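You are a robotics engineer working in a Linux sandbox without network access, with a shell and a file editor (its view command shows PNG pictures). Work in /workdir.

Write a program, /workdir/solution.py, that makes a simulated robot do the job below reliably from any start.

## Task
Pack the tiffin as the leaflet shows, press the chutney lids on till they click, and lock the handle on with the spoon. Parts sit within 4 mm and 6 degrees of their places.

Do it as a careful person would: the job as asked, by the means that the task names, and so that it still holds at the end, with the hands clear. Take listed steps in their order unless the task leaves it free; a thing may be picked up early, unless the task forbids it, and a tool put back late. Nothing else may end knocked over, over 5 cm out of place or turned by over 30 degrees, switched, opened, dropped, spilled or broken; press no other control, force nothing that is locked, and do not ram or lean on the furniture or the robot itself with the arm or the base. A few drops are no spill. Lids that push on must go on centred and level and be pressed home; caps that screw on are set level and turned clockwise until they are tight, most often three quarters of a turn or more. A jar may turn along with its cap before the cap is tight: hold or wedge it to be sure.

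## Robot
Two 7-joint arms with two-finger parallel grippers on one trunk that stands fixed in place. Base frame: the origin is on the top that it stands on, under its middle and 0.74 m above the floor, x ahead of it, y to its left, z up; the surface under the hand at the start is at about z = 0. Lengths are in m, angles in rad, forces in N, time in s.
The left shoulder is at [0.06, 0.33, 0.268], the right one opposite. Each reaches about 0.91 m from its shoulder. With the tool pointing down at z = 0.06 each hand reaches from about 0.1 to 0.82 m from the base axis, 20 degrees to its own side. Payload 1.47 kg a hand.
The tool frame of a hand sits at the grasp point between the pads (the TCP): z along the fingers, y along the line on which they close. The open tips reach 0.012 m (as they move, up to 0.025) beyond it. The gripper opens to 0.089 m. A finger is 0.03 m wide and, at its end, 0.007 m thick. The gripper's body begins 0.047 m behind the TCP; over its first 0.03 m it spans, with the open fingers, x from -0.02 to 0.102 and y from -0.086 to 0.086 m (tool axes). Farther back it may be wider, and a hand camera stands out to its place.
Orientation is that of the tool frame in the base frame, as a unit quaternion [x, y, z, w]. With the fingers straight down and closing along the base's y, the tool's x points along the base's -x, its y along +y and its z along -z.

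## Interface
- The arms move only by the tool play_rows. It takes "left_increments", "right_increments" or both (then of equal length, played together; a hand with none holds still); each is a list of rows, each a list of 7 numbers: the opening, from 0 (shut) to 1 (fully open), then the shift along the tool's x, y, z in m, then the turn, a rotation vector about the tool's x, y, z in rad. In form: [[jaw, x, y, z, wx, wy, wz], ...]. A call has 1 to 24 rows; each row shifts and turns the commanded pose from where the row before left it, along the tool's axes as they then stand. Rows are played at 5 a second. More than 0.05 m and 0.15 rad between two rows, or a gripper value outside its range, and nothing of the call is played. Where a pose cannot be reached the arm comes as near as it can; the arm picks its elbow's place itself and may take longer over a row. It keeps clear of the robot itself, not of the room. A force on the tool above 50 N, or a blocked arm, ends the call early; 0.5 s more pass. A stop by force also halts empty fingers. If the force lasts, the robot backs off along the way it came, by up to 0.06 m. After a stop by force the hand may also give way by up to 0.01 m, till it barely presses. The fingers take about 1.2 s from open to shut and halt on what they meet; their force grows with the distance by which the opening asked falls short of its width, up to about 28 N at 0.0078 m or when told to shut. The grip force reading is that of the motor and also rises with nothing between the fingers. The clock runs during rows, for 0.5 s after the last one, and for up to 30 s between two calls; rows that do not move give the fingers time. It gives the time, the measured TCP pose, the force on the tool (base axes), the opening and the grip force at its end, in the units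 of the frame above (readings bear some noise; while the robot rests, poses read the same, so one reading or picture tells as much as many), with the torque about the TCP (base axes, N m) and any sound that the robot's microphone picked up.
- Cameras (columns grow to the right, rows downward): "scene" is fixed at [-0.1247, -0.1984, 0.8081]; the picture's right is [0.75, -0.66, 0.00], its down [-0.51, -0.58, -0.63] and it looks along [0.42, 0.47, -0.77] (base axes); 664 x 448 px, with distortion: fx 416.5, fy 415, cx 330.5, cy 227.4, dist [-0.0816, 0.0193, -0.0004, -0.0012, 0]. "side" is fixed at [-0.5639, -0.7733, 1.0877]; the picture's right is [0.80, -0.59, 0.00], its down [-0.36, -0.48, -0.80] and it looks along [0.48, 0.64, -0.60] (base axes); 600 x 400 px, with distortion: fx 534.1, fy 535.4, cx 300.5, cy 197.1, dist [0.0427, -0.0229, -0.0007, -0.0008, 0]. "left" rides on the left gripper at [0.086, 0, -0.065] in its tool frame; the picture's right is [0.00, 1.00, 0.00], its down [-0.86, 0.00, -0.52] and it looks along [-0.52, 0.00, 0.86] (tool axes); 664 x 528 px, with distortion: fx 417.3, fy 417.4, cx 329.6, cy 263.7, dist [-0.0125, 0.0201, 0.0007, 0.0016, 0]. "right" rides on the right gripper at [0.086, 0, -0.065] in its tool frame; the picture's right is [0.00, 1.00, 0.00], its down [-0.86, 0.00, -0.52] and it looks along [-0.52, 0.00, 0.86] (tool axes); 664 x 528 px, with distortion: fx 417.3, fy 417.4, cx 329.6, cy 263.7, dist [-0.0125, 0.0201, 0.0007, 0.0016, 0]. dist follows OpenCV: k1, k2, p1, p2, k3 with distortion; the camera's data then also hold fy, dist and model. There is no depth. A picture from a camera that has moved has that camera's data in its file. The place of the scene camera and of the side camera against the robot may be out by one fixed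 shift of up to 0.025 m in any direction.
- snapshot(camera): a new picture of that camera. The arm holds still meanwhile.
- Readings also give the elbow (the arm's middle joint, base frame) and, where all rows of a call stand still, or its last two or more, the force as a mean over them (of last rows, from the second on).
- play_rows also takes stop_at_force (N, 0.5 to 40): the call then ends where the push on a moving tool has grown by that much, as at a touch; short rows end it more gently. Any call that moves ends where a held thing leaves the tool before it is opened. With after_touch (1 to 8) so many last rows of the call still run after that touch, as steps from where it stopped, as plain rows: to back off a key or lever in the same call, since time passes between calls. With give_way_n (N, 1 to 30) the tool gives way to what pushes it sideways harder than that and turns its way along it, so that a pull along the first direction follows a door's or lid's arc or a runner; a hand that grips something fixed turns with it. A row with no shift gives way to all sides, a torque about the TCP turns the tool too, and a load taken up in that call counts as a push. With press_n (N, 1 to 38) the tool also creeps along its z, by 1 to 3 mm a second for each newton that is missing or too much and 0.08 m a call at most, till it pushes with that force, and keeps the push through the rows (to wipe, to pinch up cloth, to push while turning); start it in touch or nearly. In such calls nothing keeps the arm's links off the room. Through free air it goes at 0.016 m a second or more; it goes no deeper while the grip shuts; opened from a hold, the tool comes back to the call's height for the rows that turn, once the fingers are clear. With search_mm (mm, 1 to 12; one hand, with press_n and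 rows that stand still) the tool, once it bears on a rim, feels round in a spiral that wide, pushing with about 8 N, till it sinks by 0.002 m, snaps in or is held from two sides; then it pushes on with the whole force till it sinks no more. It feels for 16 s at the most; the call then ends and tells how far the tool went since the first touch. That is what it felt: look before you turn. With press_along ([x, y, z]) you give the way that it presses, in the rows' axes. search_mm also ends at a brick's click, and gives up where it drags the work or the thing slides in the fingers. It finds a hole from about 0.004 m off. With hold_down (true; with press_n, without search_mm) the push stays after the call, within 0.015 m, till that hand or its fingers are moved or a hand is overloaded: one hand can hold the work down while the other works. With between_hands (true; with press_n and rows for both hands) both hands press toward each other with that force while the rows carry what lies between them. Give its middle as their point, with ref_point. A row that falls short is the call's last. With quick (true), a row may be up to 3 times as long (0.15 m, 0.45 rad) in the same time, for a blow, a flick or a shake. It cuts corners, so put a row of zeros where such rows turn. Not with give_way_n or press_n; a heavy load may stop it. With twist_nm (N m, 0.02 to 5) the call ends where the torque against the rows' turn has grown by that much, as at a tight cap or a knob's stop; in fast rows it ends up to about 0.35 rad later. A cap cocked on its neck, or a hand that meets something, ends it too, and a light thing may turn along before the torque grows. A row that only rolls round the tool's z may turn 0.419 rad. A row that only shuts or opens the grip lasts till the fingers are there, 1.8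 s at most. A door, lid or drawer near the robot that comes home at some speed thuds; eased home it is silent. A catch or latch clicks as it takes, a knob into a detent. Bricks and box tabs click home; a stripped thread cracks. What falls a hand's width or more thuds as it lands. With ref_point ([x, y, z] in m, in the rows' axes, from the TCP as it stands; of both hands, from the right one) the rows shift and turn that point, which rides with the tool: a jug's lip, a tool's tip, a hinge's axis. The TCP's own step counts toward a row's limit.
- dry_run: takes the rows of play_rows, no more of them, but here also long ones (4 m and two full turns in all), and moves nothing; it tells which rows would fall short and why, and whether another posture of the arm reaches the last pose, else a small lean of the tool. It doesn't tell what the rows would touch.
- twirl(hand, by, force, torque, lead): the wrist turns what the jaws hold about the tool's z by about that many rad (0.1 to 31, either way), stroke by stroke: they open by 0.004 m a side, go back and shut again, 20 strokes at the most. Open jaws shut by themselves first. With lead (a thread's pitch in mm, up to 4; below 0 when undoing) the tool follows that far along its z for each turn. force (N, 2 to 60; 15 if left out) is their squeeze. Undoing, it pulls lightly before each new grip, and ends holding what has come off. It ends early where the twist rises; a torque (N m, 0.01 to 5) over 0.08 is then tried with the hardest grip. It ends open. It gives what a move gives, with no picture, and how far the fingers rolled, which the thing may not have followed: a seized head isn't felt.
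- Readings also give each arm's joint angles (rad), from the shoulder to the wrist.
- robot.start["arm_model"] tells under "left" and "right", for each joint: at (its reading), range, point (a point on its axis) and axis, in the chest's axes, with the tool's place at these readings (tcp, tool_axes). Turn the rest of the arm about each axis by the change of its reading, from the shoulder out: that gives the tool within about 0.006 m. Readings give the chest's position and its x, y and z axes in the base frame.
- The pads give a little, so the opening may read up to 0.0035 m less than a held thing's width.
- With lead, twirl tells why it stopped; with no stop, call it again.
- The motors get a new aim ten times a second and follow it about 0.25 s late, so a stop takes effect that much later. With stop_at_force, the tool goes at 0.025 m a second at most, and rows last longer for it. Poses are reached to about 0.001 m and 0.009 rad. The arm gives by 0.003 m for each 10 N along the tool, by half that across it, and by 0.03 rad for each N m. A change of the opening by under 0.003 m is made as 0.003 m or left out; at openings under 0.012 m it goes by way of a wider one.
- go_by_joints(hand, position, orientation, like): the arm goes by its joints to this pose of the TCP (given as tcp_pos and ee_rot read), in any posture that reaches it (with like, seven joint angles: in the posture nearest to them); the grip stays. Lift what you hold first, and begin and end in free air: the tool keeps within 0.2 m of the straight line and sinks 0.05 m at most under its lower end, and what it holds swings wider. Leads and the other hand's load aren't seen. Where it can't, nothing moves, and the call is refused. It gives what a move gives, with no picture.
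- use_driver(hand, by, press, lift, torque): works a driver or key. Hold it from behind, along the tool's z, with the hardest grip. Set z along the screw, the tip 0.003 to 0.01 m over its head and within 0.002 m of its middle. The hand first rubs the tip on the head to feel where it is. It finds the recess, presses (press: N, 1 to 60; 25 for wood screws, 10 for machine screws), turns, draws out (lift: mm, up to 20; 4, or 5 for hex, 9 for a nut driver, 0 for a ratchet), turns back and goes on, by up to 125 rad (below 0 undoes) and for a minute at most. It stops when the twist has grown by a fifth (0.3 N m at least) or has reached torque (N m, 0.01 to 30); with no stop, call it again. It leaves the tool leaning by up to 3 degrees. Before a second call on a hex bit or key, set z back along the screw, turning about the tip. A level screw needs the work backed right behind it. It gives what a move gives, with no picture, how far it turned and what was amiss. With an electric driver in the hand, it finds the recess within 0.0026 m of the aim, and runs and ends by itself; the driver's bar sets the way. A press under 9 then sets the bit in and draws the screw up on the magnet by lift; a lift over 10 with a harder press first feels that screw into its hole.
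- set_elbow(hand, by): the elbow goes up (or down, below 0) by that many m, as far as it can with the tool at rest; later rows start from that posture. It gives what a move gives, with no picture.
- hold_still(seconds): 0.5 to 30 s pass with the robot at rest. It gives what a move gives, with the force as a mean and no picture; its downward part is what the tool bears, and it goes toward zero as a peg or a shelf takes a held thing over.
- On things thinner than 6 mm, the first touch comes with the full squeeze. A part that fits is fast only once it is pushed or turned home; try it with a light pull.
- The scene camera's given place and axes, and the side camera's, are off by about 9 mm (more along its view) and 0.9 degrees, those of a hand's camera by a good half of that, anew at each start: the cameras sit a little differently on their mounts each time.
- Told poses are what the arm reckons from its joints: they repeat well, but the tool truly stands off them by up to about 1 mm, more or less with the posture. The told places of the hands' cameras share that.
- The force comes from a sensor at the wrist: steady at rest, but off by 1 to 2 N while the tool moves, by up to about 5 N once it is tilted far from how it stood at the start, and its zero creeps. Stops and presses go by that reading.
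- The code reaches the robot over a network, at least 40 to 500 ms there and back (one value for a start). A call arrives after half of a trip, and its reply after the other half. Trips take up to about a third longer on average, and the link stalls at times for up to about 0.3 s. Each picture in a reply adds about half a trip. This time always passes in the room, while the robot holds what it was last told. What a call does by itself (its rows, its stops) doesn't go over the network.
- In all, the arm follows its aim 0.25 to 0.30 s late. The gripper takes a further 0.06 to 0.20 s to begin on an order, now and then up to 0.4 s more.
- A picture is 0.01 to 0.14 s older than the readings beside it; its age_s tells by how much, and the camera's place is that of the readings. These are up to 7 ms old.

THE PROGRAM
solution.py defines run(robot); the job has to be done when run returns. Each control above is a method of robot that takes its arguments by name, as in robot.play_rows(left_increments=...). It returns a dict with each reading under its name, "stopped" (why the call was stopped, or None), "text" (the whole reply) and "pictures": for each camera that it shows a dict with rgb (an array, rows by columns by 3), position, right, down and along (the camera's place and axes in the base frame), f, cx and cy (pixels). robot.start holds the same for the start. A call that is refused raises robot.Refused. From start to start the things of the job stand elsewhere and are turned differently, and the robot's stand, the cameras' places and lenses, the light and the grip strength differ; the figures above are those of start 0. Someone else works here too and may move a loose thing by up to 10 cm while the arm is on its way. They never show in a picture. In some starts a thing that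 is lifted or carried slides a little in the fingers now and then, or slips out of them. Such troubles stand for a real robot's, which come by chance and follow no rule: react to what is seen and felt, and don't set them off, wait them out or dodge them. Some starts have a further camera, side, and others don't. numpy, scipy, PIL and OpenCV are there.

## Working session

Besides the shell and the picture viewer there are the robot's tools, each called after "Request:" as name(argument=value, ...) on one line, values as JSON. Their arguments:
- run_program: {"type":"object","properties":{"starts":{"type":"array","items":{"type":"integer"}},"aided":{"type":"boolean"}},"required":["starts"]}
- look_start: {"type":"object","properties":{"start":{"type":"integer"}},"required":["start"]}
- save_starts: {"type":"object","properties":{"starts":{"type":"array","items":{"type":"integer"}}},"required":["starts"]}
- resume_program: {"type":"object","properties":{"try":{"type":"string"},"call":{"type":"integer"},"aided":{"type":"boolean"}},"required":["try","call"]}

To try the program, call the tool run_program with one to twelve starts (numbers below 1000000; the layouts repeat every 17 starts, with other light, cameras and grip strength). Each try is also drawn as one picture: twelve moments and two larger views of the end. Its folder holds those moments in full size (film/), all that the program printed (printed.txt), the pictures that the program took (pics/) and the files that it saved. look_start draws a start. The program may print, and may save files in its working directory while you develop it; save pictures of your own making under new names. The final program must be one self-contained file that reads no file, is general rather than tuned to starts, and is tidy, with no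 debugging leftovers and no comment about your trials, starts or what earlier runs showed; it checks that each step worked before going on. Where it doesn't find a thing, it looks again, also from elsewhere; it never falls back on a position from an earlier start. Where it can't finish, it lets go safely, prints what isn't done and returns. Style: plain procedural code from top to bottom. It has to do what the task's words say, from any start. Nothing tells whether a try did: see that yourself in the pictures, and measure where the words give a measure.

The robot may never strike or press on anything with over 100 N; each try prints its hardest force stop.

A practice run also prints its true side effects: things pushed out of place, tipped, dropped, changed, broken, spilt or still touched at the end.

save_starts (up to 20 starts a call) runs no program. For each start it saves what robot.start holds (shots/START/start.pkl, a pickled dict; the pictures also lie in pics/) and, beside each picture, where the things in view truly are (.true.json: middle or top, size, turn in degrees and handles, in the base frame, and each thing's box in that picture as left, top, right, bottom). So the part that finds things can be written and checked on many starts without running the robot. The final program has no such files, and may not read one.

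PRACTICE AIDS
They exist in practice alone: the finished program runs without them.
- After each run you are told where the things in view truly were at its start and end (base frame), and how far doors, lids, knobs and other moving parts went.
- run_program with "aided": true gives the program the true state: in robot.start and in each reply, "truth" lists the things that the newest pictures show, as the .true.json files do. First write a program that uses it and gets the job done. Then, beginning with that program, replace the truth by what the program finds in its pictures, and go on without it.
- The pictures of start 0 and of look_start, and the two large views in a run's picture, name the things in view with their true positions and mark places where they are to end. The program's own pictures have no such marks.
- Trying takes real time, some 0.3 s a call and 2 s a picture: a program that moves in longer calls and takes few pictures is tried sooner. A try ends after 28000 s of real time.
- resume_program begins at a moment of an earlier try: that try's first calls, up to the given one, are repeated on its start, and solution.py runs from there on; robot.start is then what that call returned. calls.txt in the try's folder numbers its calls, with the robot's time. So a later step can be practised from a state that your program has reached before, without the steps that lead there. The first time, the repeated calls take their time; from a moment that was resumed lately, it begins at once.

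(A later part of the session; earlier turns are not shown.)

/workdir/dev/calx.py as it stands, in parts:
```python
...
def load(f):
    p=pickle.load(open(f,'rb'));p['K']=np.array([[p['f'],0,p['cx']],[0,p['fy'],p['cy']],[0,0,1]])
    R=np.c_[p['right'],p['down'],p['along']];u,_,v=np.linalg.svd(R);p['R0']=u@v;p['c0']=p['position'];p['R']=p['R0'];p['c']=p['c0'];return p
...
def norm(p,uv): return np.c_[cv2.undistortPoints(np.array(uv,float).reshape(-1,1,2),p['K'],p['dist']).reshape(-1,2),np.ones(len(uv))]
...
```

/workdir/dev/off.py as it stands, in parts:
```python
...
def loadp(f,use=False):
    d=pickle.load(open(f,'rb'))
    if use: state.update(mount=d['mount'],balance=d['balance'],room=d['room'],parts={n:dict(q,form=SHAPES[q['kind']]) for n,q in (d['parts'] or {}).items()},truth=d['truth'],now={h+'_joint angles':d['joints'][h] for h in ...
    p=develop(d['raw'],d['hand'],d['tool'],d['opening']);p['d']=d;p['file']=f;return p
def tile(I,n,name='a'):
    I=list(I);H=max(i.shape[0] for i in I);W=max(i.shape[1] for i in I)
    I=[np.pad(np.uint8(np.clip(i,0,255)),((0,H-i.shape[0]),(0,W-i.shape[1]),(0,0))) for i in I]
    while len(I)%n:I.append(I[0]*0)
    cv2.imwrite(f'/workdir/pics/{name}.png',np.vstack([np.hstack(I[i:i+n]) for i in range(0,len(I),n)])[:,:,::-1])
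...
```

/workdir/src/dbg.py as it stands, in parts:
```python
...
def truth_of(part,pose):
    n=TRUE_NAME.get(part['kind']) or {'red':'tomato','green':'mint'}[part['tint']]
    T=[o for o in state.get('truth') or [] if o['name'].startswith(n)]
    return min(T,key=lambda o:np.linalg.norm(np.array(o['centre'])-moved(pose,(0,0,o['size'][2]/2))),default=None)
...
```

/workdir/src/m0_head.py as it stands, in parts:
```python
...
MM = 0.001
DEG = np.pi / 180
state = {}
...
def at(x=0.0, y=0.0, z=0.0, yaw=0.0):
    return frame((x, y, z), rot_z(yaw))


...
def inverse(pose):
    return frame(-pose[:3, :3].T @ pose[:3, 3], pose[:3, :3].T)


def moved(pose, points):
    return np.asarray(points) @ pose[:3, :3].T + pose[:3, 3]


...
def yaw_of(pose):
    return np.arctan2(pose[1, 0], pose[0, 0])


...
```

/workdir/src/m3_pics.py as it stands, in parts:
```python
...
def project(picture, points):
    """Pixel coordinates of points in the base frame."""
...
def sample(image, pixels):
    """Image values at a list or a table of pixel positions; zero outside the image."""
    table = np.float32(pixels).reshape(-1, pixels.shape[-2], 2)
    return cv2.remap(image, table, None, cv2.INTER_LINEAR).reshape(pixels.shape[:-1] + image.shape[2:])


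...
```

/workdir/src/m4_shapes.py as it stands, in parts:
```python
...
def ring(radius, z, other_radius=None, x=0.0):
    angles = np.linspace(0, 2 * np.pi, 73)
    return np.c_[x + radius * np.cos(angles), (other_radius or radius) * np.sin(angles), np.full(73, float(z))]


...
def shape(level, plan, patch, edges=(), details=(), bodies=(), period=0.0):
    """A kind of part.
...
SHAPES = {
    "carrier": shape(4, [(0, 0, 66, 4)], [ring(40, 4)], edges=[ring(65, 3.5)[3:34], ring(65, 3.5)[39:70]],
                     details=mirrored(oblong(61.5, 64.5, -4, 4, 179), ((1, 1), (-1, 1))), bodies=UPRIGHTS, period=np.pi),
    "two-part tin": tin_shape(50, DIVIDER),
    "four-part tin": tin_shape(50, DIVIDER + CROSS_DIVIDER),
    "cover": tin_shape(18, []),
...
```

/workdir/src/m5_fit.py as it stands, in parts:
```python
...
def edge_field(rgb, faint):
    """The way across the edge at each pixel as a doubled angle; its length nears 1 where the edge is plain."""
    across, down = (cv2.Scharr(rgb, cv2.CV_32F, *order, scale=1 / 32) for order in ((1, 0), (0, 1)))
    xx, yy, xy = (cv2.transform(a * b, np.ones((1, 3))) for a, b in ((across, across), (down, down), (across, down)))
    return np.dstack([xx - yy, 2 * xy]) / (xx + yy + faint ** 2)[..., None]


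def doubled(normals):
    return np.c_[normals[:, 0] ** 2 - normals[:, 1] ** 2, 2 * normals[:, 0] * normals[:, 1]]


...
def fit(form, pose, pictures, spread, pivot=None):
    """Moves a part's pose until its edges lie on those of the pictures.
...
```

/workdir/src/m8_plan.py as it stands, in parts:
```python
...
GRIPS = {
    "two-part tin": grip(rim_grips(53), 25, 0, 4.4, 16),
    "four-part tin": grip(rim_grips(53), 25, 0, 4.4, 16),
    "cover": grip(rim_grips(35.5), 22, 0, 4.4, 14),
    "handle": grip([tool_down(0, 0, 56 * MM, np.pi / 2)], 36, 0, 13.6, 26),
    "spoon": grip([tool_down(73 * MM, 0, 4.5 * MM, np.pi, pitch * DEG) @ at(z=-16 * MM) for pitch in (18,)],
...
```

Request:
run_program(starts=[17,23,26,30], aided=true)

```text
start 17: the program ran to its end; ended at 569 s after 285 calls; force stops 0; side effects: none; picture: runs/014_start17/film.png
truly, at the start (base frame, m): tiffin carrier middle [0.254, 0.364, 0.09], turned -90.0 degrees; two-part tiffin tin middle [0.098, 0.518, 0.025], turned 175.0 degrees; two-part tiffin tin middle [0.176, 0.673, 0.025], turned -169.0 degrees; four-part tiffin tin middle [0.386, 0.739, 0.025], turned 137.0 degrees; shallow tiffin cover middle [0.396, 0.47, 0.009], turned -89.0 degrees; carrying handle middle [0.411, 0.322, 0.025], turned -2.0 degrees; locking spoon middle [0.45, 0.132, 0.019], turned -87.0 degrees; cheela roll middle [0.236, 0.238, 0.015], turned -4.0 degrees; cheela roll middle [0.233, 0.179, 0.015], turned 1.0 degrees; laddu middle [0.2, 0.121, 0.019], turned 88.0 degrees; laddu middle [0.197, 0.059, 0.019], turned 158.0 degrees; laddu middle [0.262, 0.118, 0.019], turned -132.0 degrees; laddu middle [0.259, 0.056, 0.019], turned -62.0 degrees; mint chutney pot middle [0.125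, -0.072, 0.014], turned -137.0 degrees; tomato chutney pot middle [0.381, 0.171, 0.014], turned 24.0 degrees; chutney pot lid middle [0.628, 0.04, 0.005], turned 91.0 degrees
truly, at the end (base frame, m): tiffin carrier middle [0.254, 0.364, 0.09], turned -90.0 degrees; two-part tiffin tin middle [0.254, 0.364, 0.073], turned 91.0 degrees; two-part tiffin tin middle [0.254, 0.364, 0.029], turned -90.0 degrees; four-part tiffin tin middle [0.386, 0.739, 0.025], turned 137.0 degrees; shallow tiffin cover middle [0.396, 0.47, 0.009], turned -89.0 degrees; carrying handle middle [0.411, 0.322, 0.025], turned -2.0 degrees; locking spoon middle [0.45, 0.132, 0.019], turned -87.0 degrees; cheela roll middle [0.274, 0.366, 0.021], turned -89.0 degrees; cheela roll middle [0.235, 0.366, 0.021], turned 89.0 degrees; laddu middle [0.192, 0.117, 0.018], turned 92.0 degrees; laddu middle [0.198, 0.05, 0.018], turned 162.0 degrees; laddu middle [0.271, 0.116, 0.018], turned -128.0 degrees; laddu middle [0.265, 0.064, 0.018], turned -58.0 degrees; mint chutney pot middle [0.125, -0.072, 0.014], turned -137.0 degrees; tomato chutney pot middle [0.286, 0.364, 0.068], turned -155.0 degrees; chutney pot lid middle [0.628, 0.04, 0.005], turned 91.0 degrees
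[271] lower tin left [] seen [ 0.2 -0.1 -0.1 -1.1] true [0. 0. 0.] yaw 0.0 tilt 0/0.0
[353] first roll left [] seen [-2.   0.8 -0.3 10.9] true [-2.   0.  -0.5] yaw 1.0 tilt 0/0.0
[421] second roll left [] seen [ -2.8   0.4  -0.9 -20.2] true [-3.  -0.  -0.5] yaw -1.0 tilt 0/0.0
[487] middle tin left [] seen [ 0.3  0.3 -0.9  9.7] true [ 0.   0.  -0.5] yaw 1.0 tilt 0/0.0
[546] red pot left [] seen [-0.   2.7  0.2  0. ] true [ 0.   3.5 -1. ] yaw 0.0 tilt 0/0.0
Not done: green pot

start 23: the program ran to its end; ended at 1143 s after 618 calls; force stops 0; side effects: tiffin spoon is still touched; picture: runs/014_start23/film.png
truly, at the start (base frame, m): tiffin carrier middle [0.302, 0.028, 0.09], turned -90.0 degrees; two-part tiffin tin middle [0.295, 0.191, 0.025], turned -83.0 degrees; two-part tiffin tin middle [0.221, 0.397, 0.025], turned 75.0 degrees; four-part tiffin tin middle [0.45, 0.295, 0.025], turned -87.0 degrees; shallow tiffin cover middle [0.449, 0.105, 0.009], turned -84.0 degrees; carrying handle middle [0.464, -0.041, 0.025], turned 0.0 degrees; locking spoon middle [0.493, -0.269, 0.019], turned -96.0 degrees; cheela roll middle [0.299, -0.133, 0.015], turned -2.0 degrees; cheela roll middle [0.299, -0.193, 0.015], turned 3.0 degrees; laddu middle [0.268, -0.252, 0.019], turned 90.0 degrees; laddu middle [0.268, -0.314, 0.019], turned 160.0 degrees; laddu middle [0.33, -0.252, 0.019], turned -130.0 degrees; laddu middle [0.33, -0.314, 0.019], turned -60.0 degrees; mint chutney pot middle [0.156, 0.0, 0.014], turned 48.0 degrees; tomato chutney pot middle [0.424, -0.21, 0.014], turned 34.0 degrees; chutney pot lid middle [0.603, -0.352, 0.005], turned 105.0 degrees
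truly, at the end (base frame, m): tiffin carrier middle [0.298, 0.028, 0.09], turned -89.0 degrees; two-part tiffin tin middle [0.298, 0.028, 0.029], turned 91.0 degrees; two-part tiffin tin middle [0.297, 0.027, 0.073], turned 91.0 degrees; four-part tiffin tin middle [0.298, 0.028, 0.117], turned 91.0 degrees; shallow tiffin cover middle [0.297, 0.028, 0.145], turned -89.0 degrees; carrying handle middle [0.299, 0.028, 0.178], turned -89.0 degrees; locking spoon middle [0.493, -0.269, 0.079], turned -96.0 degrees; cheela roll middle [0.317, 0.029, 0.021], turned -89.0 degrees; cheela roll middle [0.278, 0.027, 0.021], turned 91.0 degrees; laddu middle [0.274, 0.05, 0.112], turned 2.0 degrees; laddu middle [0.32, 0.051, 0.112], turned 43.0 degrees; laddu middle [0.322, 0.008, 0.112], turned -56.0 degrees; laddu middle [0.274, 0.006, 0.112], turned -40.0 degrees; mint chutney pot middle [0.269, 0.022, 0.068], turned 17.0 degrees; tomato chutney pot middle [0.318, 0.033, 0.068], turned -30.0 degrees; chutney pot lid middle [0.269, 0.022, 0.08], turned -46.0 degrees
[260] lower tin right [] seen [-0.5  0.2 -0.2 -2.1] true [0. 0. 0.] yaw 0.0 tilt 0/0.0
[321] first roll right [] seen [-0.8 -0.7 -0.8 -5.4] true [-1.  -1.  -0.5] yaw 0.0 tilt 0/0.0
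[383] second roll right [] seen [ 0.3  0.8 -1.2 -1.2] true [ 0.   0.  -0.5] yaw 0.0 tilt 0/0.0
[459] middle tin left [] seen [-0.2 -0.2 -0.8  5.2] true [ 0.   0.  -0.5] yaw 0.0 tilt 0/0.0
[514] red pot left [] seen [-0.1 -3.   0.  -0. ] true [-0.5 -2.5 -1. ] yaw 0.0 tilt 0/0.0
[569] green pot left [] seen [-0.2  3.4 -0.   0. ] true [-0.4  3.5 -1. ] yaw 0.0 tilt 0/0.0
[644] red lid left [] seen [ 0.  0.  0. -0.] true [385.2 265.8 -76. ] yaw 0.0 tilt 0/0.0
[732] green lid right [] seen [0. 0. 0. 0.] true [ 5.5 -0.6 -1. ] yaw 0.0 tilt 0/0.0
[802] upper tin left [] seen [ 0.4 -0.7 -1.3  6.9] true [ 0.  0. -1.] yaw 0.0 tilt 0/0.0
[858] first laddu left [] seen [-1.4  2.  -1.3 -0. ] true [-1.6  1.6 -3. ] yaw 0.0 tilt 35/0.0
[908] second laddu left [] seen [ 0.2 -4.6 -0.6  0. ] true [ 0.5 -4.6 -3. ] yaw 0.0 tilt 39/0.0
[960] third laddu left [] seen [-0.5  0.2 -1.1  0. ] true [ 0.4  0.4 -3. ] yaw 0.0 tilt 35/0.0
[1008] fourth laddu left [] seen [-1.1 -2.8 -0.9  0. ] true [-0.4 -2.4 -3. ] yaw 0.0 tilt 35/0.0
[1060] cover left [] seen [ 0.5 -1.2 -1.7  1.1] true [-0.  -1.  -1.5] yaw 0.0 tilt 0/0.0
[1102] handle left [] seen [ 0.5  0.  -0.9  0.9] true [ 0.  1. -2.] yaw 0.0 tilt 0/0.0
[1143] FAILED spoon [284.3 190.8 -81.2] yaw -6.7 tilt 0/0.0

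start 26: the program ran to its end; ended at 1241 s after 608 calls; force stops 0; side effects: tiffin spoon is still touched; picture: runs/014_start26/film.png
truly, at the start (base frame, m): tiffin carrier middle [0.224, 0.083, 0.09], turned -176.0 degrees; two-part tiffin tin middle [0.222, 0.272, 0.025], turned -180.0 degrees; two-part tiffin tin middle [0.169, 0.456, 0.025], turned -175.0 degrees; four-part tiffin tin middle [0.454, 0.375, 0.025], turned -106.0 degrees; shallow tiffin cover middle [0.464, 0.204, 0.009], turned -90.0 degrees; carrying handle middle [0.428, 0.062, 0.025], turned 14.0 degrees; locking spoon middle [0.497, -0.137, 0.019], turned -96.0 degrees; cheela roll middle [0.278, -0.059, 0.015], turned 0.0 degrees; cheela roll middle [0.28, -0.119, 0.015], turned 5.0 degrees; laddu middle [0.251, -0.179, 0.019], turned 92.0 degrees; laddu middle [0.253, -0.241, 0.019], turned 162.0 degrees; laddu middle [0.313, -0.177, 0.019], turned -128.0 degrees; laddu middle [0.315, -0.239, 0.019], turned -58.0 degrees; mint chutney pot middle [0.398, -0.102, 0.014], turned 84.0 degrees; tomato chutney pot middle [0.425, -0.241, 0.014], turned 131.0 degrees; chutney pot lid middle [0.561, -0.245, 0.005], turned -52.0 degrees
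truly, at the end (base frame, m): tiffin carrier middle [0.223, 0.088, 0.09], turned -176.0 degrees; two-part tiffin tin middle [0.224, 0.088, 0.073], turned -176.0 degrees; two-part tiffin tin middle [0.225, 0.088, 0.029], turned 5.0 degrees; four-part tiffin tin middle [0.225, 0.087, 0.117], turned 4.0 degrees; shallow tiffin cover middle [0.224, 0.087, 0.145], turned 4.0 degrees; carrying handle middle [0.224, 0.087, 0.178], turned -175.0 degrees; locking spoon middle [0.394, 0.1, 0.173], turned 3.0 degrees; cheela roll middle [0.227, 0.069, 0.021], turned 5.0 degrees; cheela roll middle [0.223, 0.108, 0.021], turned 5.0 degrees; laddu middle [0.204, 0.111, 0.112], turned -44.0 degrees; laddu middle [0.258, 0.069, 0.112], turned -100.0 degrees; laddu middle [0.24, 0.11, 0.113], turned 54.0 degrees; laddu middle [0.202, 0.063, 0.112], turned -76.0 degrees; mint chutney pot middle [0.225, 0.06, 0.068], turned 72.0 degrees; tomato chutney pot middle [0.221, 0.11, 0.068], turned -103.0 degrees; chutney pot lid middle [0.225, 0.06, 0.081], turned 76.0 degrees
[291] lower tin left [] seen [ 1.2  1.1 -0.4 -3.7] true [1.1 1.9 0. ] yaw -0.0 tilt 0/0.0
[352] first roll left [] seen [ 0.3  1.  -0.7 13. ] true [ 0.3  0.  -0.5] yaw 1.0 tilt 0/0.0
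[412] second roll left [] seen [ 0.7 -0.  -1.3  9.1] true [ 1.7  0.8 -0.5] yaw 1.0 tilt 0/0.0
[495] middle tin right [] seen [ 0.4  1.2 -0.3  6. ] true [ 1.1  0.9 -0.5] yaw 0.0 tilt 0/0.0
[561] red pot right [] seen [-0.2 -2.8 -0.  -0. ] true [ 0.9 -1.5 -1. ] yaw 0.0 tilt 0/0.0
[622] green pot right [] seen [ 1.4  3.3 -0.1 -0. ] true [ 2.3  4.3 -1. ] yaw 0.0 tilt 0/0.0
[702] red lid right [] seen [ 0.  0.  0. -0.] true [ 314.  -383.3  -76. ] yaw 0.0 tilt 0/0.0
[781] green lid right [] seen [ 0.  0.  0. -0.] true [-0.9  1.5 -0. ] yaw 0.0 tilt 0/0.0
[854] upper tin left [] seen [ 0.8 -0.2 -1.4 -0.6] true [ 1.  -0.1 -1. ] yaw 0.0 tilt 0/0.0
[909] first laddu left [] seen [-4.6 -1.5  0.5 -0. ] true [-3.5 -1.2 -2. ] yaw 0.0 tilt 8/0.0
[962] second laddu left [] seen [-2.1  0.  -1.5 -0. ] true [-0.6 -0.5 -3. ] yaw 0.0 tilt 35/0.0
[1017] third laddu left [] seen [ 3.5  4.8 -0.7 -0. ] true [ 4.8  4.3 -3. ] yaw 0.0 tilt 35/0.0
[1071] fourth laddu left [] seen [10.3  2.5 -0.4  0. ] true [11.6  0.6 -3. ] yaw 0.0 tilt 35/0.0
[1132] cover left [] seen [ 0.7 -0.5 -1.8  2.1] true [ 0.9 -1.1 -1.5] yaw 0.0 tilt 0/0.0
[1181] handle left [] seen [ 0.7 -0.9 -0.9  6.5] true [ 0.9 -1.1 -2. ] yaw 1.0 tilt 0/0.0
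[1241] FAILED spoon [156.3   0.7  13.6] yaw -1.2 tilt 1/0.0

start 30: the program ran to its end; ended at 1045 s after 600 calls; force stops 0; side effects: tiffin spoon is still touched; picture: runs/014_start30/film.png
truly, at the start (base frame, m): tiffin carrier middle [0.245, 0.173, 0.09], turned -171.0 degrees; two-part tiffin tin middle [0.233, 0.339, 0.025], turned -99.0 degrees; two-part tiffin tin middle [0.173, 0.522, 0.025], turned -96.0 degrees; four-part tiffin tin middle [0.422, 0.467, 0.025], turned -2.0 degrees; shallow tiffin cover middle [0.406, 0.292, 0.009], turned -98.0 degrees; carrying handle middle [0.414, 0.109, 0.025], turned 0.0 degrees; locking spoon middle [0.4, -0.085, 0.019], turned -102.0 degrees; cheela roll middle [0.249, 0.017, 0.015], turned -2.0 degrees; cheela roll middle [0.249, -0.043, 0.015], turned 3.0 degrees; laddu middle [0.218, -0.102, 0.019], turned 90.0 degrees; laddu middle [0.218, -0.164, 0.019], turned 160.0 degrees; laddu middle [0.28, -0.102, 0.019], turned -130.0 degrees; laddu middle [0.28, -0.164, 0.019], turned -60.0 degrees; mint chutney pot middle [0.578, -0.103, 0.014], turned 123.0 degrees; tomato chutney pot middle [0.135, -0.03, 0.014], turned -73.0 degrees; chutney pot lid middle [0.388, -0.241, 0.005], turned 69.0 degrees
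truly, at the end (base frame, m): tiffin carrier middle [0.244, 0.171, 0.09], turned -171.0 degrees; two-part tiffin tin middle [0.244, 0.17, 0.029], turned -171.0 degrees; two-part tiffin tin middle [0.243, 0.17, 0.073], turned -171.0 degrees; four-part tiffin tin middle [0.243, 0.17, 0.117], turned -170.0 degrees; shallow tiffin cover middle [0.243, 0.17, 0.145], turned 9.0 degrees; carrying handle middle [0.244, 0.17, 0.178], turned 10.0 degrees; locking spoon middle [0.4, -0.086, 0.079], turned -102.0 degrees; cheela roll middle [0.247, 0.151, 0.021], turned 9.0 degrees; cheela roll middle [0.241, 0.189, 0.021], turned 9.0 degrees; laddu middle [0.226, 0.143, 0.112], turned -6.0 degrees; laddu middle [0.215, 0.185, 0.112], turned -141.0 degrees; laddu middle [0.269, 0.149, 0.112], turned 113.0 degrees; laddu middle [0.26, 0.195, 0.112], turned -159.0 degrees; mint chutney pot middle [0.235, 0.199, 0.068], turned -76.0 degrees; tomato chutney pot middle [0.243, 0.141, 0.068], turned 13.0 degrees; chutney pot lid middle [0.235, 0.199, 0.08], turned 79.0 degrees
[244] lower tin right [] seen [-0.7  0.1 -0.3 -0. ] true [-1.   0.2  0. ] yaw 0.0 tilt 0/0.0
[295] first roll right [] seen [-0.5  0.4 -1.  -3.5] true [-1.8  1.5 -0.5] yaw 0.0 tilt 0/0.0
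[350] second roll right [] seen [-1.   0.5 -0.9 -0. ] true [-1.8  1.1 -0.5] yaw 0.0 tilt 0/0.0
[430] middle tin left [] seen [ 1.3  0.4 -0.4  8.5] true [ 1.  -0.2 -0.5] yaw 0.0 tilt 0/0.0
[484] red pot left [] seen [-0.2 -3.9  0.8 -0. ] true [ 0.9 -3.3 -1. ] yaw 0.0 tilt 0/0.0
[554] green pot right [] seen [ 0.4 -5.3  0.2 -0. ] true [ 1.8 -5.2 -1. ] yaw 0.0 tilt 0/0.0
[615] red lid right [] seen [ 0.  0.  0. -0.] true [-77.8 401.  -76. ] yaw 0.0 tilt 0/0.0
[680] green lid right [] seen [ 0.  0.  0. -0.] true [ 4.4 -1.6 -1. ] yaw 0.0 tilt 0/0.0
[747] upper tin left [] seen [ 1.1  0.3 -0.8 -1.4] true [ 1.1  0.8 -1. ] yaw 1.0 tilt 0/0.0
[792] first laddu left [] seen [-0.8  1.5 -0.9 -0. ] true [ 0.2  2.8 -3. ] yaw 0.0 tilt 35/0.0
[839] second laddu left [] seen [ 0.5  0.2 -1.  -0. ] true [ 2.4  0.8 -3. ] yaw 0.0 tilt 35/0.0
[890] third laddu left [] seen [-0.5  3.3 -0.5 -0. ] true [ 0.7  3.6 -3. ] yaw 0.0 tilt 35/0.0
[936] fourth laddu left [] seen [ 2.7  2.3 -0.8 -0. ] true [ 4.5  3.6 -3. ] yaw 0.0 tilt 35/0.0
[982] cover left [] seen [  0.6   0.3  -1.6 -10.5] true [ 1.1  0.8 -1.5] yaw 0.0 tilt 0/0.0
[1024] handle left [] seen [ 0.4  0.  -0.6  5.4] true [ 0.2  1.  -2. ] yaw 1.0 tilt 0/0.0
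[1045] FAILED spoon [-129.   277.9  -81.5] yaw 68.7 tilt 0/0.0
```

```bash
cd /workdir && cat > dev/lg.sh <<'EOF'
#!/bin/bash
# lg.sh run_start t0 t1 [exclude-pattern]
awk -v a=$2 -v b=$3 '{t=substr($1,2)+0; if(t>=a&&t<=b)print}' /workdir/runs/$1/log.txt | grep -v "${4:- go \| picture \|found\| glide \[}" | sed -e 's/the force on the tool changed by as much as was asked; the commanded pose now lies on the row.s line, as far along as the tool got/FORCE/' -e 's/  */ /g' | cut -c1-230
EOF
chmod +x dev/lg.sh; dev/lg.sh 014_start23 470 735; grep -h REBASE runs/014*/log.txt; grep -h said runs/014*/log.txt | sed 's/^[^ ]* *//; s/row [0-9]*//' | sort | uniq -c
```

```text
[474.5] grip red pot 0.038 13.7 [-0.8 0.2 0.5]
[481.9] hold red pot 0.88 off grip [ 3.2 0.2 -1.9 0.2 -27.8 0. ] true [-2.8 0.2 2. ] yaw 0.0 tilt 0/1.6 0.0385
[481.9] track middle tin 0.91 moved [-0.1 -0.1 0. 0. -0. -2.7] true [0.3 0.5 0.1] yaw 0.3 tilt 0/0.0
[488.7] hold red pot 0.86 off grip [ 2.6 -0.2 -1.1 0.2 -28.9 -0. ] true [-2.4 -0.1 1.9] yaw 0.0 tilt 2/0.1 0.0385
[488.7] track middle tin 0.77 moved [ 0.2 0.1 0. 0. -0. 6.7] true [0.1 0.4 0.1] yaw -0.1 tilt 0/0.0
[497.4] said play_rows stopped in row 12 (left hand): FORCE
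[497.4] glide stop [-0.3 -0.3 2.3] [-0.5 -0.1 0.3]
[497.4] lowered red pot 0 -1.2 [-0.5 -0.1 0.3]
[504.3] REBASE [0.8 0.3 1.5]
[513.8] track carrier 0.75 moved [-0. 0.1 -0.1 0. 0. -0.4] true [0. 0.2 0.5] yaw 0.5 tilt 0/0.0
[513.8] track middle tin 0.91 moved [-0.1 -0. -0.1 -0. -0. -4.9] true [0.2 0.3 0.4] yaw 0.2 tilt 0/0.0
[513.8] track red pot 0.67 moved [-0.1 -3. 0. -0. 0. -0. ] true [-0.3 0.9 -0.1] yaw 0.0 tilt 0/0.0
[513.8] red pot left [] seen [-0.1 -3. 0. -0. ] true [-0.5 -2.5 -1. ] yaw 0.0 tilt 0/0.0
[513.8] plan green pot 1.5 left [ 1.2813 -0.1987 -0. 2.6732 -0. 0.6671 1.8049] [ 0.9542 -0.3325 0. 2.3741 0. 1.1 0.9678] False
[521.9] track green pot 0.67 moved [ 1.8 0.2 0. 0. -0. -0. ] true [-1.3 0.5 0.3] yaw 0.0 tilt 0/0.0
[529.5] grip green pot 0.038 12.4 [-0.6 0.1 0.2]
[536.5] hold green pot 0.82 off grip [ 3. 0.7 -1.8 -0.3 -31. 0. ] true [-3.3 0.2 1.9] yaw 0.0 tilt 0/1.8 0.038
[536.5] track middle tin 0.94 moved [-0.1 0.2 0. -0. -0. 2.1] true [0.3 0.1 0.4] yaw 0.1 tilt 0/0.0
[542.0] REBASE [-0.9 0. -1.3]
[544.1] hold green pot 0.83 off grip [ 2.8 0.3 -1.2 -1. -33.7 0. ] true [-3.3 -0.7 2.3] yaw 0.0 tilt 1/0.2 0.038
[544.1] track middle tin 0.74 moved [ 0.3 0.3 0. -0. 0. -7.4] true [ 0. -0.2 0.4] yaw 0.5 tilt 0/0.0
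[552.9] said play_rows stopped in row 12 (left hand): FORCE
[552.9] glide stop [ 0.4 -0.4 2.3] [-0.6 0. 0.4]
[552.9] lowered green pot 0 -1.2 [-0.6 0. 0.4]
[569.3] track carrier 0.76 moved [0.1 0.1 0.1 0. 0. 1.1] true [-0. 0. 0.4] yaw 0.4 tilt 0/0.0
[569.3] track middle tin 0.93 moved [-0.2 -0.5 0.1 -0. -0. 7.9] true [0.1 0.2 0.2] yaw 0.0 tilt 0/0.0
[569.3] track red pot 0.7 moved [ 0.1 -0. 0.1 -0. 0. -0. ] true [-0.4 0.8 -0.4] yaw 0.0 tilt 0/0.0
[569.3] track green pot 0.62 moved [-0.2 3.4 -0. 0. 0. 0. ] true [-0.1 0.3 -0.3] yaw 0.0 tilt 0/0.0
[569.3] green pot left [] seen [-0.2 3.4 -0. 0. ] true [-0.4 3.5 -1. ] yaw 0.0 tilt 0/0.0
[569.3] plan red lid 1.6 left [ 1.3299 0.2465 0. 2.1732 -0. 0.7219 1.0681] [ 0.853 -0.2178 0. 2.3033 0. 1.0562 -2.2711] False
[580.2] track red lid 0.83 moved [ 0.5 0.4 -0. 0. 0. 0. ] true [-471.9 94.6 -0.2] yaw 0.0 tilt 0/0.0
[587.5] grip red lid 0.0455 27.0 [-0.7 -0.2 0. ]
[598.8] hold red lid 0.92 off grip [-0.7 -0.2 0.2 -0.3 4.4 -0. ] true [ 271.6 -385.1 -187.1] yaw 0.0 tilt 0/0.3 0.0455
[598.8] track red pot 0.65 moved [-0. -0.1 -0. 0. -0. -0. ] true [-0.4 0.9 -0.4] yaw 0.0 tilt 0/0.0
[604.6] hold red lid 0.86 off grip [-1. 0.1 0.7 -0.8 1.9 -0. ] true [ 271.4 -385.3 -122.8] yaw 0.0 tilt 0/0.1 0.0455
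[604.6] track red pot 0.61 moved [ 0.3 -0.1 -0. 0. 0. -0. ] true [-0.7 1. -0.4] yaw 0.0 tilt 0/0.0
[611.9] said play_rows stopped in row 5 (left hand): FORCE
[611.9] glide stop [ 0.5 -0. 7.4] [-0.7 0.1 -0.4]
[611.9] lowered red lid 0 3.9 [-0.7 0.1 -0.4]
[617.2] said play_rows stopped in row 10 (left hand): FORCE
[617.2] glide stop [-0.5 -0.1 3.6] [-0.7 0.1 0.5]
[617.2] lowered red lid 1 0.1 [-0.7 0.1 0.5]
[618.1] press [-0.7 0.7 3.3] [ 0.3 -0.4 -0.3]
[619.0] press [-0.3 0.7 6.5] [ 0.3 -0.5 -0.5]
[620.0] press [-1. 0.6 10.4] [ 1. -0.8 -0.9]
[620.9] said play_rows heard: snap
[620.9] press [-0.7 0.5 12.7] [ 0.3 -0.5 -1.9]
[621.8] press [-1.6 1.5 16.9] [ 0.6 -0.8 -2.2]
[622.6] press [-0.9 0. 19. ] [ 0.9 -0.8 -2.2]
[623.6] REBASE [ 5. -5.3 12.4]
[624.8] press [ 2.2 -4.4 18.9] [ -3.1 2.4 -14.8]
[625.8] press [-1.5 -0.8 17.9] [ -2.8 2.4 -20.4]
[626.6] press [-4.6 3.4 18.9] [ -1.6 2.2 -23.9]
[635.0] REBASE [ -5.3 5.5 -13.5]
[644.4] track carrier 0.76 moved [-0.2 -0.1 -0.1 0. 0. 1.7] true [0.2 1.2 0.5] yaw 0.3 tilt 0/0.0
[644.4] track middle tin 0.87 moved [-0. -1.1 0. 0. -0. -7.9] true [0.4 0.4 0.3] yaw 0.4 tilt 0/0.0
[644.4] track green pot 0.55 moved [ 0.1 -0. 0.1 0. 0. -0. ] true [ 0.2 0.5 -0.3] yaw 0.0 tilt 0/0.0
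[644.4] track red lid 0.72 moved [-5.4 -4.4 -1. 0. -0. 0. ] true [388.9 278.3 -74.2] yaw 0.0 tilt 0/0.0
[644.4] red lid left [] seen [ 0. 0. 0. -0.] true [385.2 265.8 -76. ] yaw 0.0 tilt 0/0.0
[644.4] plan green lid 1.5 right [-0.0367 0.4125 -0. 1.9282 -0. 0.8009 -2.6547] [ 1.0251 -0.1545 -0. 2.2404 0. 1.0557 1.0139] False
[660.6] track carrier 0.75 moved [-0.5 1.1 -0.5 0. 0. 0.2] true [0.7 0. 1.1] yaw 0.3 tilt 0/0.0
[660.6] track middle tin 0.87 moved [ 0. -0. -0.1 -0. -0. -0.7] true [ 0.8 -0.7 0.9] yaw 0.4 tilt 0/0.0
[660.6] track green pot 0.57 moved [ 0. 0. 0.1 0. 0. -0. ] true [ 0.6 -0.6 0.3] yaw 0.0 tilt 0/0.0
[660.6] track red lid 0.73 moved [-0.1 0. -0. 0. -0. 0. ] true [389.3 277.4 -73.5] yaw 0.0 tilt 0/0.0
[668.3] track green lid 0.82 moved [ 0.2 -0.4 -0. -0. 0. 0. ] true [-0.5 -0.4 0.7] yaw 0.0 tilt 0/0.0
[675.5] grip green lid 0.0455 26.8 [0.6 0.8 0.4]
[686.8] hold green lid 0.91 off grip [ 0.8 -0.5 0.1 1.8 -5.4 -0. ] true [-0.2 0.2 0.9] yaw 0.0 tilt 0/0.3 0.0455
[686.8] track green pot 0.57 moved [ 0. 0.2 -0. 0. 0. 0. ] true [ 0.6 -0.8 0.3] yaw 0.0 tilt 0/0.0
[692.7] hold green lid 0.83 off grip [ 0.3 -0.6 0. 0.8 2.7 -0. ] true [-0.5 1.2 1.3] yaw 0.0 tilt 0/0.2 0.0455
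[692.7] track green pot 0.57 moved [-0.3 -0.2 0. -0. 0. 0. ] true [ 0.9 -0.6 0.3] yaw 0.0 tilt 0/0.0
[698.5] said play_rows stopped in row 18 (right hand): FORCE
[698.5] glide stop [0.3 0.5 1.4] [0.8 0.6 0.1]
[698.5] lowered green lid 0 5.4 [0.8 0.6 0.1]
[704.4] said play_rows stopped in row 11 (right hand): FORCE
[704.4] glide stop [-0.3 -0.2 3.7] [0.7 0.4 1. ]
[704.4] lowered green lid 1 0.2 [0.7 0.4 1. ]
[705.3] press [-0.4 -0.7 3.2] [ 0.2 0.4 -0.2]
[706.2] press [-0.1 -1. 6.3] [ 0.3 0.4 -0.3]
[707.1] press [-1.5 -1. 10.1] [ 0.7 0.5 -0.2]
[708.0] press [-1.5 -2.8 15.7] [ 0.9 1. -0.5]
[708.9] said play_rows heard: snap
[708.9] press [ 0.5 -0.7 15.6] [ 0.4 0.5 -1.8]
[709.8] press [ 0.1 -0.9 18.9] [ 0.4 0.8 -2.1]
[710.7] REBASE [ 3.6 5.4 12.5]
[712.0] press [ 1.7 5. 18.4] [ -2.2 -1.6 -14.1]
[712.9] press [-1.5 1.8 18.6] [ -2. -1.9 -19.2]
[713.8] press [-2.9 -1.5 18.1] [ -1.4 -1.5 -22.5]
[722.4] REBASE [ -3.2 -6.1 -13.8]
[731.8] track carrier 0.75 moved [ 0.1 0. -0.1 0. 0. -1.5] true [0.6 0. 1.2] yaw 0.4 tilt 0/0.0
[731.8] track middle tin 0.87 moved [ 1.3 0.1 -0.1 0. -0. 5.4] true [ 0.4 -0.8 1.1] yaw 0.2 tilt 0/0.0
[731.8] track red lid 0.72 moved [ 0.1 -0. -0.1 0. -0. 0. ] true [ 10.2 -48.6 1.8] yaw 0.0 tilt 0/0.0
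[731.8] track green lid 0.68 moved [ 5.4 -2.9 -1.4 -0. -0. -0. ] true [0. 0.1 1.9] yaw 0.0 tilt 0/0.0
[731.8] green lid right [] seen [0. 0. 0. 0.] true [ 5.5 -0.6 -1. ] yaw 0.0 tilt 0/0.0
[731.8] plan upper tin 0.9 left [ 0.1153 -0.2705 0. 2.6853 0. 0.7268 1.7424] [ 0.7876 -0.1593 0. 2.1673 -0. 1.1336 -0.7724] False
[246.6]    REBASE [ 0.1 -0.2  2.2]
[300.0]    REBASE [-0.4 -0.2 -1.3]
[311.8]    REBASE [ 0.3 -0.2  1.8]
[520.8]    REBASE [ 0.9 -0.1  1.2]
[536.3]    REBASE [-1.1 -0.1  1.1]
[356.4]    REBASE [0.  1.3 1.4]
[504.3]    REBASE [0.8 0.3 1.5]
[542.0]    REBASE [-0.9  0.  -1.3]
[623.6]    REBASE [ 5.  -5.3 12.4]
[635.0]    REBASE [ -5.3   5.5 -13.5]
[710.7]    REBASE [ 3.6  5.4 12.5]
[722.4]    REBASE [ -3.2  -6.1 -13.8]
[997.7]    REBASE [-0.2 -0.2 -1.6]
[470.6]    REBASE [0.2 0.1 1.6]
[600.1]    REBASE [-0.1 -1.   1. ]
[611.9]    REBASE [-0.8  1.2  1.5]
[673.2]    REBASE [1.2 2.6 6.9]
[676.6]    REBASE [-0.5 -1.6 -1.6]
[681.0]    REBASE [0.9 1.2 0.8]
[691.6]    REBASE [-1.7 -1.8 -6.6]
[754.9]    REBASE [1.1 2.7 6.2]
[770.4]    REBASE [-1.3 -2.7 -6.6]
[1230.1]    REBASE [-0.2 -1.4  1.1]
[401.9]    REBASE [ 0.5 -0.1  1.5]
[457.0]    REBASE [-0.2  0.9 -1.1]
[464.1]    REBASE [ 0.5 -1.2  0.9]
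[544.8]    REBASE [-0.8  0.3  1.1]
[592.9]    REBASE [ 2.   3.6 10.2]
[594.7]    REBASE [1.5 1.9 3.7]
[605.2]    REBASE [ -2.9  -6.7 -14.6]
[659.5]    REBASE [ 2.   5.6 13. ]
[670.4]    REBASE [ -2.1  -6.  -12.9]
[728.4]    REBASE [ 0.5 -0.3  1.6]
      4 said play_rows heard: snap
     25 said play_rows stopped in  (left hand): the force on the tool changed by as much as was asked; the commanded pose now lies on the row's line, as far along as the tool got
     11 said play_rows stopped in  (right hand): the force on the tool changed by as much as was asked; the commanded pose now lies on the row's line, as far along as the tool got
      3 said play_rows stopped in  (right hand): the held thing left the tool; the commanded pose is now the measured one
```

```bash
cd /workdir && grep " picture " runs/014_start23/log.txt | awk '$3>29{printf "%s:%s %s %s %s; ",$3,substr($4,1,1),$5,$6,$7}' ; cat > /tmp/v.py <<'EOF'
exec(open('/workdir/dev/off.py').read())
d='/workdir/runs/014_start23/'
I=[]
for f in sorted(glob.glob(d+'p*.pkl'))[30:]:
    t=pickle.load(open(f,'rb'))['tag']
    if t in('pick red pot','hold red pot','hold red lid'):
        p=loadp(f,True);I.append(p['raw'][120:,130:530][::-1,::-1])
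p=loadp(d+'p056.pkl',True);I.append(cv2.resize(p['raw'][60:264,230:430][::-1,::-1],None,fx=2,fy=2))
tile(I,3)
EOF
python3 /tmp/v.py
```

```text
30:r inspect  ; 31:r inspect  ; 32:r pick lower tin; 33:r hold lower tin; 34:r inspect  ; 35:r inspect  ; 36:r pick first roll; 37:r hold first roll; 38:r hold first roll; 39:r inspect  ; 40:r inspect  ; 41:r pick second roll; 42:r hold second roll; 43:r hold second roll; 44:r inspect  ; 45:r inspect  ; 46:l inspect  ; 47:l inspect  ; 48:l pick middle tin; 49:l hold middle tin; 50:l inspect  ; 51:l inspect  ; 52:l pick red pot; 53:l hold red pot; 54:l hold red pot; 55:l inspect  ; 56:l inspect  ; 57:l pick green pot; 58:l hold green pot; 59:l hold green pot; 60:l inspect  ; 61:l inspect  ; 62:l pick red lid; 63:l hold red lid; 64:l hold red lid; 65:l inspect  ; 66:l inspect  ; 67:r inspect  ; 68:r inspect  ; 69:r pick green lid; 70:r hold green lid; 71:r hold green lid; 72:r inspect  ; 73:r inspect  ; 74:l inspect  ; 75:l inspect  ; 76:l pick upper tin; 77:l hold upper tin; 78:l inspect  ; 79:l inspect  ; 80:l pick first laddu; 81:l hold first laddu; 82:l hold first laddu; 83:l inspect  ; 84:l inspect  ; 85:l pick second laddu; 86:l hold second laddu; 87:l hold second laddu; 88:l inspect  ; 89:l inspect  ; 90:l pick third laddu; 91:l hold third laddu; 92:l hold third laddu; 93:l inspect  ; 94:l inspect  ; 95:l pick fourth laddu; 96:l hold fourth laddu; 97:l hold fourth laddu; 98:l inspect  ; 99:l inspect  ; 100:l pick cover ; 101:l hold cover ; 102:l inspect  ; 103:l inspect  ; 104:l pick handle ; 105:l hold handle ; 106:l inspect  ; 107:l inspect  ; 108:r inspect  ; 109:r inspect  ; 110:r pick spoon ; 111:r failed  ; 
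```

View /workdir/pics/a.png

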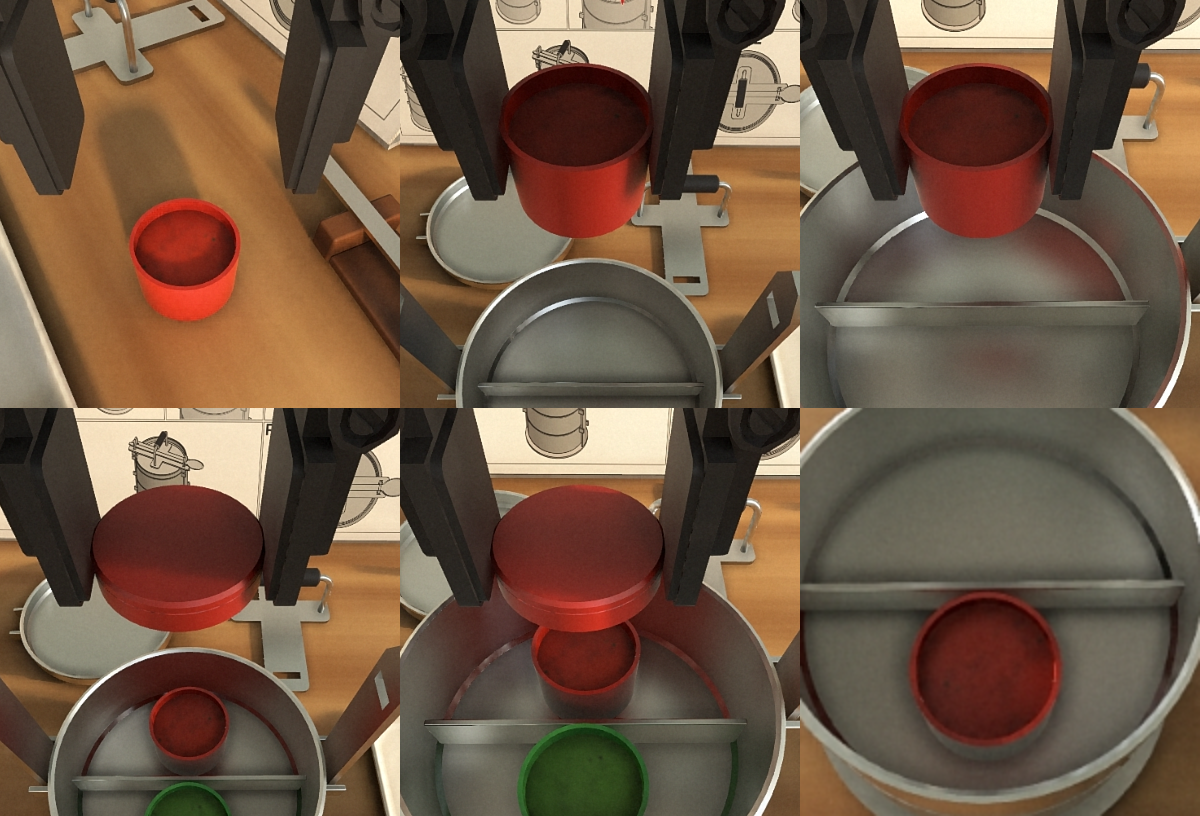

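```bash
cd /workdir && cat > dev/prof.py <<'EOF'
exec(open('/workdir/dev/off.py').read())
def samples(runs,want):
    for d in runs:
        for f in sorted(glob.glob(d+'/p*.pkl'))[30:]:
            t=pickle.load(open(f,'rb'))['tag']
            if want(t): yield t,loadp(f,True)
def true_pose(part,guess):
    o=truth_of(part,guess)
    if o is None:return None
    per=part['form']['period']/DEG or 360;y=yaw_of(guess)/DEG
    T=at(*o['centre'][:2],o['centre'][2]-o['size'][2]/2,(y+(o['yaw']-y+per/2)%per-per/2)*DEG if part['form']['period'] else y*DEG)
    return T if np.linalg.norm((T-guess)[:3,3])<0.075 and (o['tilt']<1 or part['kind']=='laddu') else None
EOF
cat > /tmp/v.py <<'EOF'
exec(open('/workdir/dev/prof.py').read())
runs=glob.glob('/workdir/runs/014_*')
I=[]
for kind,r0,r1,zt in (('pot',10,24,28),('lid',14,28,10.5),('two-part tin',50,64,50),('cover',50,64,18)):
    acc=np.zeros((280,100));cnt=np.zeros((280,100))+1e-3
    R=np.linspace(r0,r1,280)*MM;A=np.linspace(0,2*np.pi,720)
    for t,p in samples(runs,lambda t:t[:4] in('pick','hold') and t.split()[-1]==kind.split()[-1]):
        part=state['parts'][t[5:]]
        T=true_pose(part,part['pose'] if t[0]=='p' else at(*moved(p['tool'],(0,0,0.03))))
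        if T is None:continue
        if t[0]=='p':T[2,3]=0
        else:T[2,3]=p['tool'][2,3]-GRIPS[part['kind']]['tools'][0][2,3]
        rr={'pot':(18,20),'lid':(23,)}.get(kind,(60,))
        form=shape(zt,[(0,0,20,zt)],[],edges=[ring(r,zt) for r in rr]) if kind!='lid' else SHAPES['lid']
        if kind in('pot','lid'):T=fit(form,T,[p],(.5*MM,.5*MM,0,0,0,0))
        U=np.c_[np.cos(A),np.sin(A),0*A]
        P=T[:3,3]+R[:,None,None]*U+(0,0,zt*MM)
        px=project(p,P);v=sample(np.float32(p['raw']),px);ok=sample(p['seen'],px).min(0)>0
        g=np.linalg.norm(ndimage.gaussian_filter1d(v,2,axis=0,order=1),axis=2);g=g/(g+1.5)
        w=p['pose'][:3,3]-P[200];s=(w*U).sum(1)/w[:,2]
        b=np.clip(np.int32((s+1.25)*40),0,99)
        for j in np.where(ok)[0]:acc[:,b[j]]+=g[:,j];cnt[:,b[j]]+=1
    m=acc/cnt;im=cv2.resize(np.uint8(255*m/m.max()),(500,420));im=np.dstack([im]*3)
    for r in range(r0,r1+1):
        y=int((r-r0)*30);cv2.line(im,(240,y),(260,y),(255,0,0));cv2.putText(im,str(r),(0,y+4),0,0.4,(255,255,0));cv2.line(im,(445,y),(455,y),(255,0,0));cv2.line(im,(45,y),(55,y),(255,0,0))
    cv2.putText(im,kind,(300,15),0,0.5,(0,255,0));I.append(im)
tile(I,2)
EOF
python3 /tmp/v.py
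```

```text
(no output)
```

View /workdir/pics/a.png

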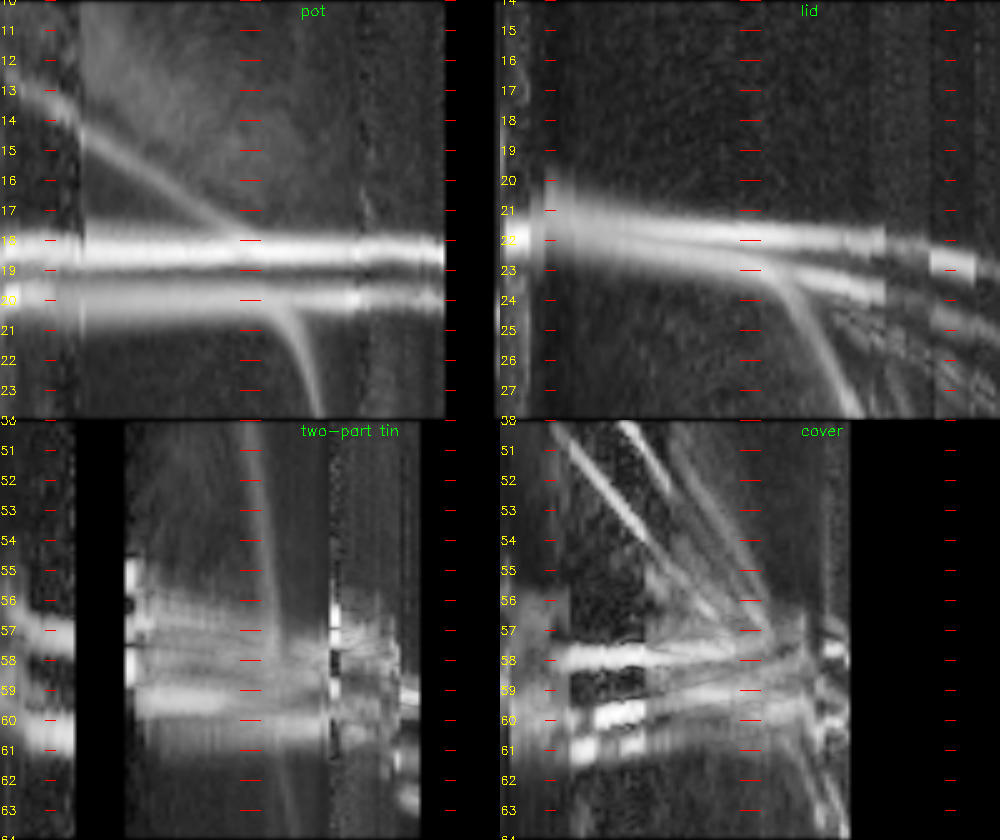

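```bash
cd /workdir && cat > /tmp/v.py <<'EOF'
exec(open('/workdir/dev/prof.py').read())
runs=glob.glob('/workdir/runs/014_*')
I=[]
for kind,r0,r1,z0,z1,zt in (('pot',14,22,-4,32,28),('lid',19,27,-3,13,10.5),('two-part tin',55,63,42,54,50),('cover',55,63,10,22,18)):
    R=np.linspace(r0,r1,80);Z=np.linspace(z1,z0,120);acc=np.zeros((2,120,80))
    for t,p in samples(runs,lambda t:t[:4] in('pick','hold') and t.split()[-1]==kind.split()[-1]):
        part=state['parts'][t[5:]]
        T=true_pose(part,part['pose'] if t[0]=='p' else at(*moved(p['tool'],(0,0,0.03))))
        if T is None:continue
        if t[0]=='p':T[2,3]=0
        else:T[2,3]=p['tool'][2,3]-GRIPS[part['kind']]['tools'][0][2,3]
        form=shape(zt,[(0,0,20,zt)],[],edges=[ring(*r) for r in {'pot':((18.4,28),(20,28)),'lid':((21.7,10),)}.get(kind,((57.7,zt-.5),(60.4,zt-1)))])
        if kind in('pot','lid') or t[0]=='p':T=fit(form,T,[p],(.5*MM,.5*MM,0,0,0,0))
        else:
            l=moved(inverse(p['tool']),T[:3,3]);T[:2,3]=moved(p['tool'],(0,np.sign(l[1])*0.0575,l[2]))[:2];print(kind,(l*1000).round(1),end=';')
        A=np.linspace(0,2*np.pi,180);U=np.c_[np.cos(A),np.sin(A),0*A];N=np.c_[-np.sin(A),np.cos(A),0*A]
        c=T[:3,3]+U*(r0+r1)/2*MM+(0,0,zt*MM);al=project(p,c+N*MM)-project(p,c);n=doubled(al[:,::-1]*(1,-1)/np.linalg.norm(al,axis=1)[:,None])
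        near=((p['pose'][:3,3]-c)*U).sum(1)>0
        F=edge_field(p['rgb'],15)*p['seen'][...,None]
        for i,z in enumerate(Z):
            v=(sample(F,project(p,T[:3,3]+R[:,None,None]*U*MM+(0,0,z*MM)))*n).sum(2)
            if kind in('pot','lid'):acc[0,i]+=v[:,near].sum(1);acc[1,i]+=v[:,~near].sum(1)
            else:acc[int(t[0]=='h'),i]+=v.sum(1)
    m=np.clip(acc/acc.max(axis=(1,2),keepdims=True),0,1)**2;im=cv2.resize(np.uint8(255*np.dstack([m[0],m[1],m[1]])),(400,480))
    for r in range(r0,r1):cv2.putText(im,'|'+str(r),((r-r0)*50-2,12),0,0.4,(255,255,0))
    for z in range(z0,z1,2):cv2.putText(im,'-'+str(z),(0,int((z1-z)/(z1-z0)*480)+4),0,0.4,(255,255,0))
    I.append(im)
    s=m.sum(0);print('\n',kind,[(R[j].round(1).item(),Z[i].round(1).item(),s[i,j].round(2).item()) for i,j in np.argwhere((s==ndimage.maximum_filter(s,11))&(s>0.3*s.max()))])
tile(I,2)
EOF
python3 /tmp/v.py
```

```text
 pot [(18.4, 28.1, 1.98), (20.0, 28.1, 0.94), (18.9, 0.2, 0.83)]

 lid [(21.7, 9.8, 1.39), (22.8, 9.0, 1.32), (22.4, -0.7, 1.01)]
two-part tin [-0.2 58.2 52.9];two-part tin [  0.6 -58.1  52.8];two-part tin [ 0.4 57.8 53.1];two-part tin [ 0.6 57.5 53. ];two-part tin [ -0.1 -58.2  52.9];two-part tin [  1.1 -57.9  53. ];two-part tin [ -0.6 -57.8  53. ];two-part tin [  1.1 -58.3  52.9];two-part tin [-0.1 57.2 53. ];two-part tin [  0.2 -57.7  52.9];
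 two-part tin [(58.8, 50.1, 0.94), (57.9, 49.8, 1.03), (60.2, 49.1, 1.16), (57.4, 48.8, 1.06), (58.3, 47.4, 0.64), (59.8, 46.8, 0.64), (57.9, 46.4, 0.59), (55.0, 45.5, 1.0)]
cover [ -0.2 -57.1  35.7];
 cover [(57.9, 18.5, 1.38), (59.2, 17.9, 1.16), (60.1, 17.5, 1.7), (57.5, 17.2, 1.09), (58.8, 16.5, 0.74), (58.4, 15.5, 0.53), (59.8, 14.5, 0.63)]
```

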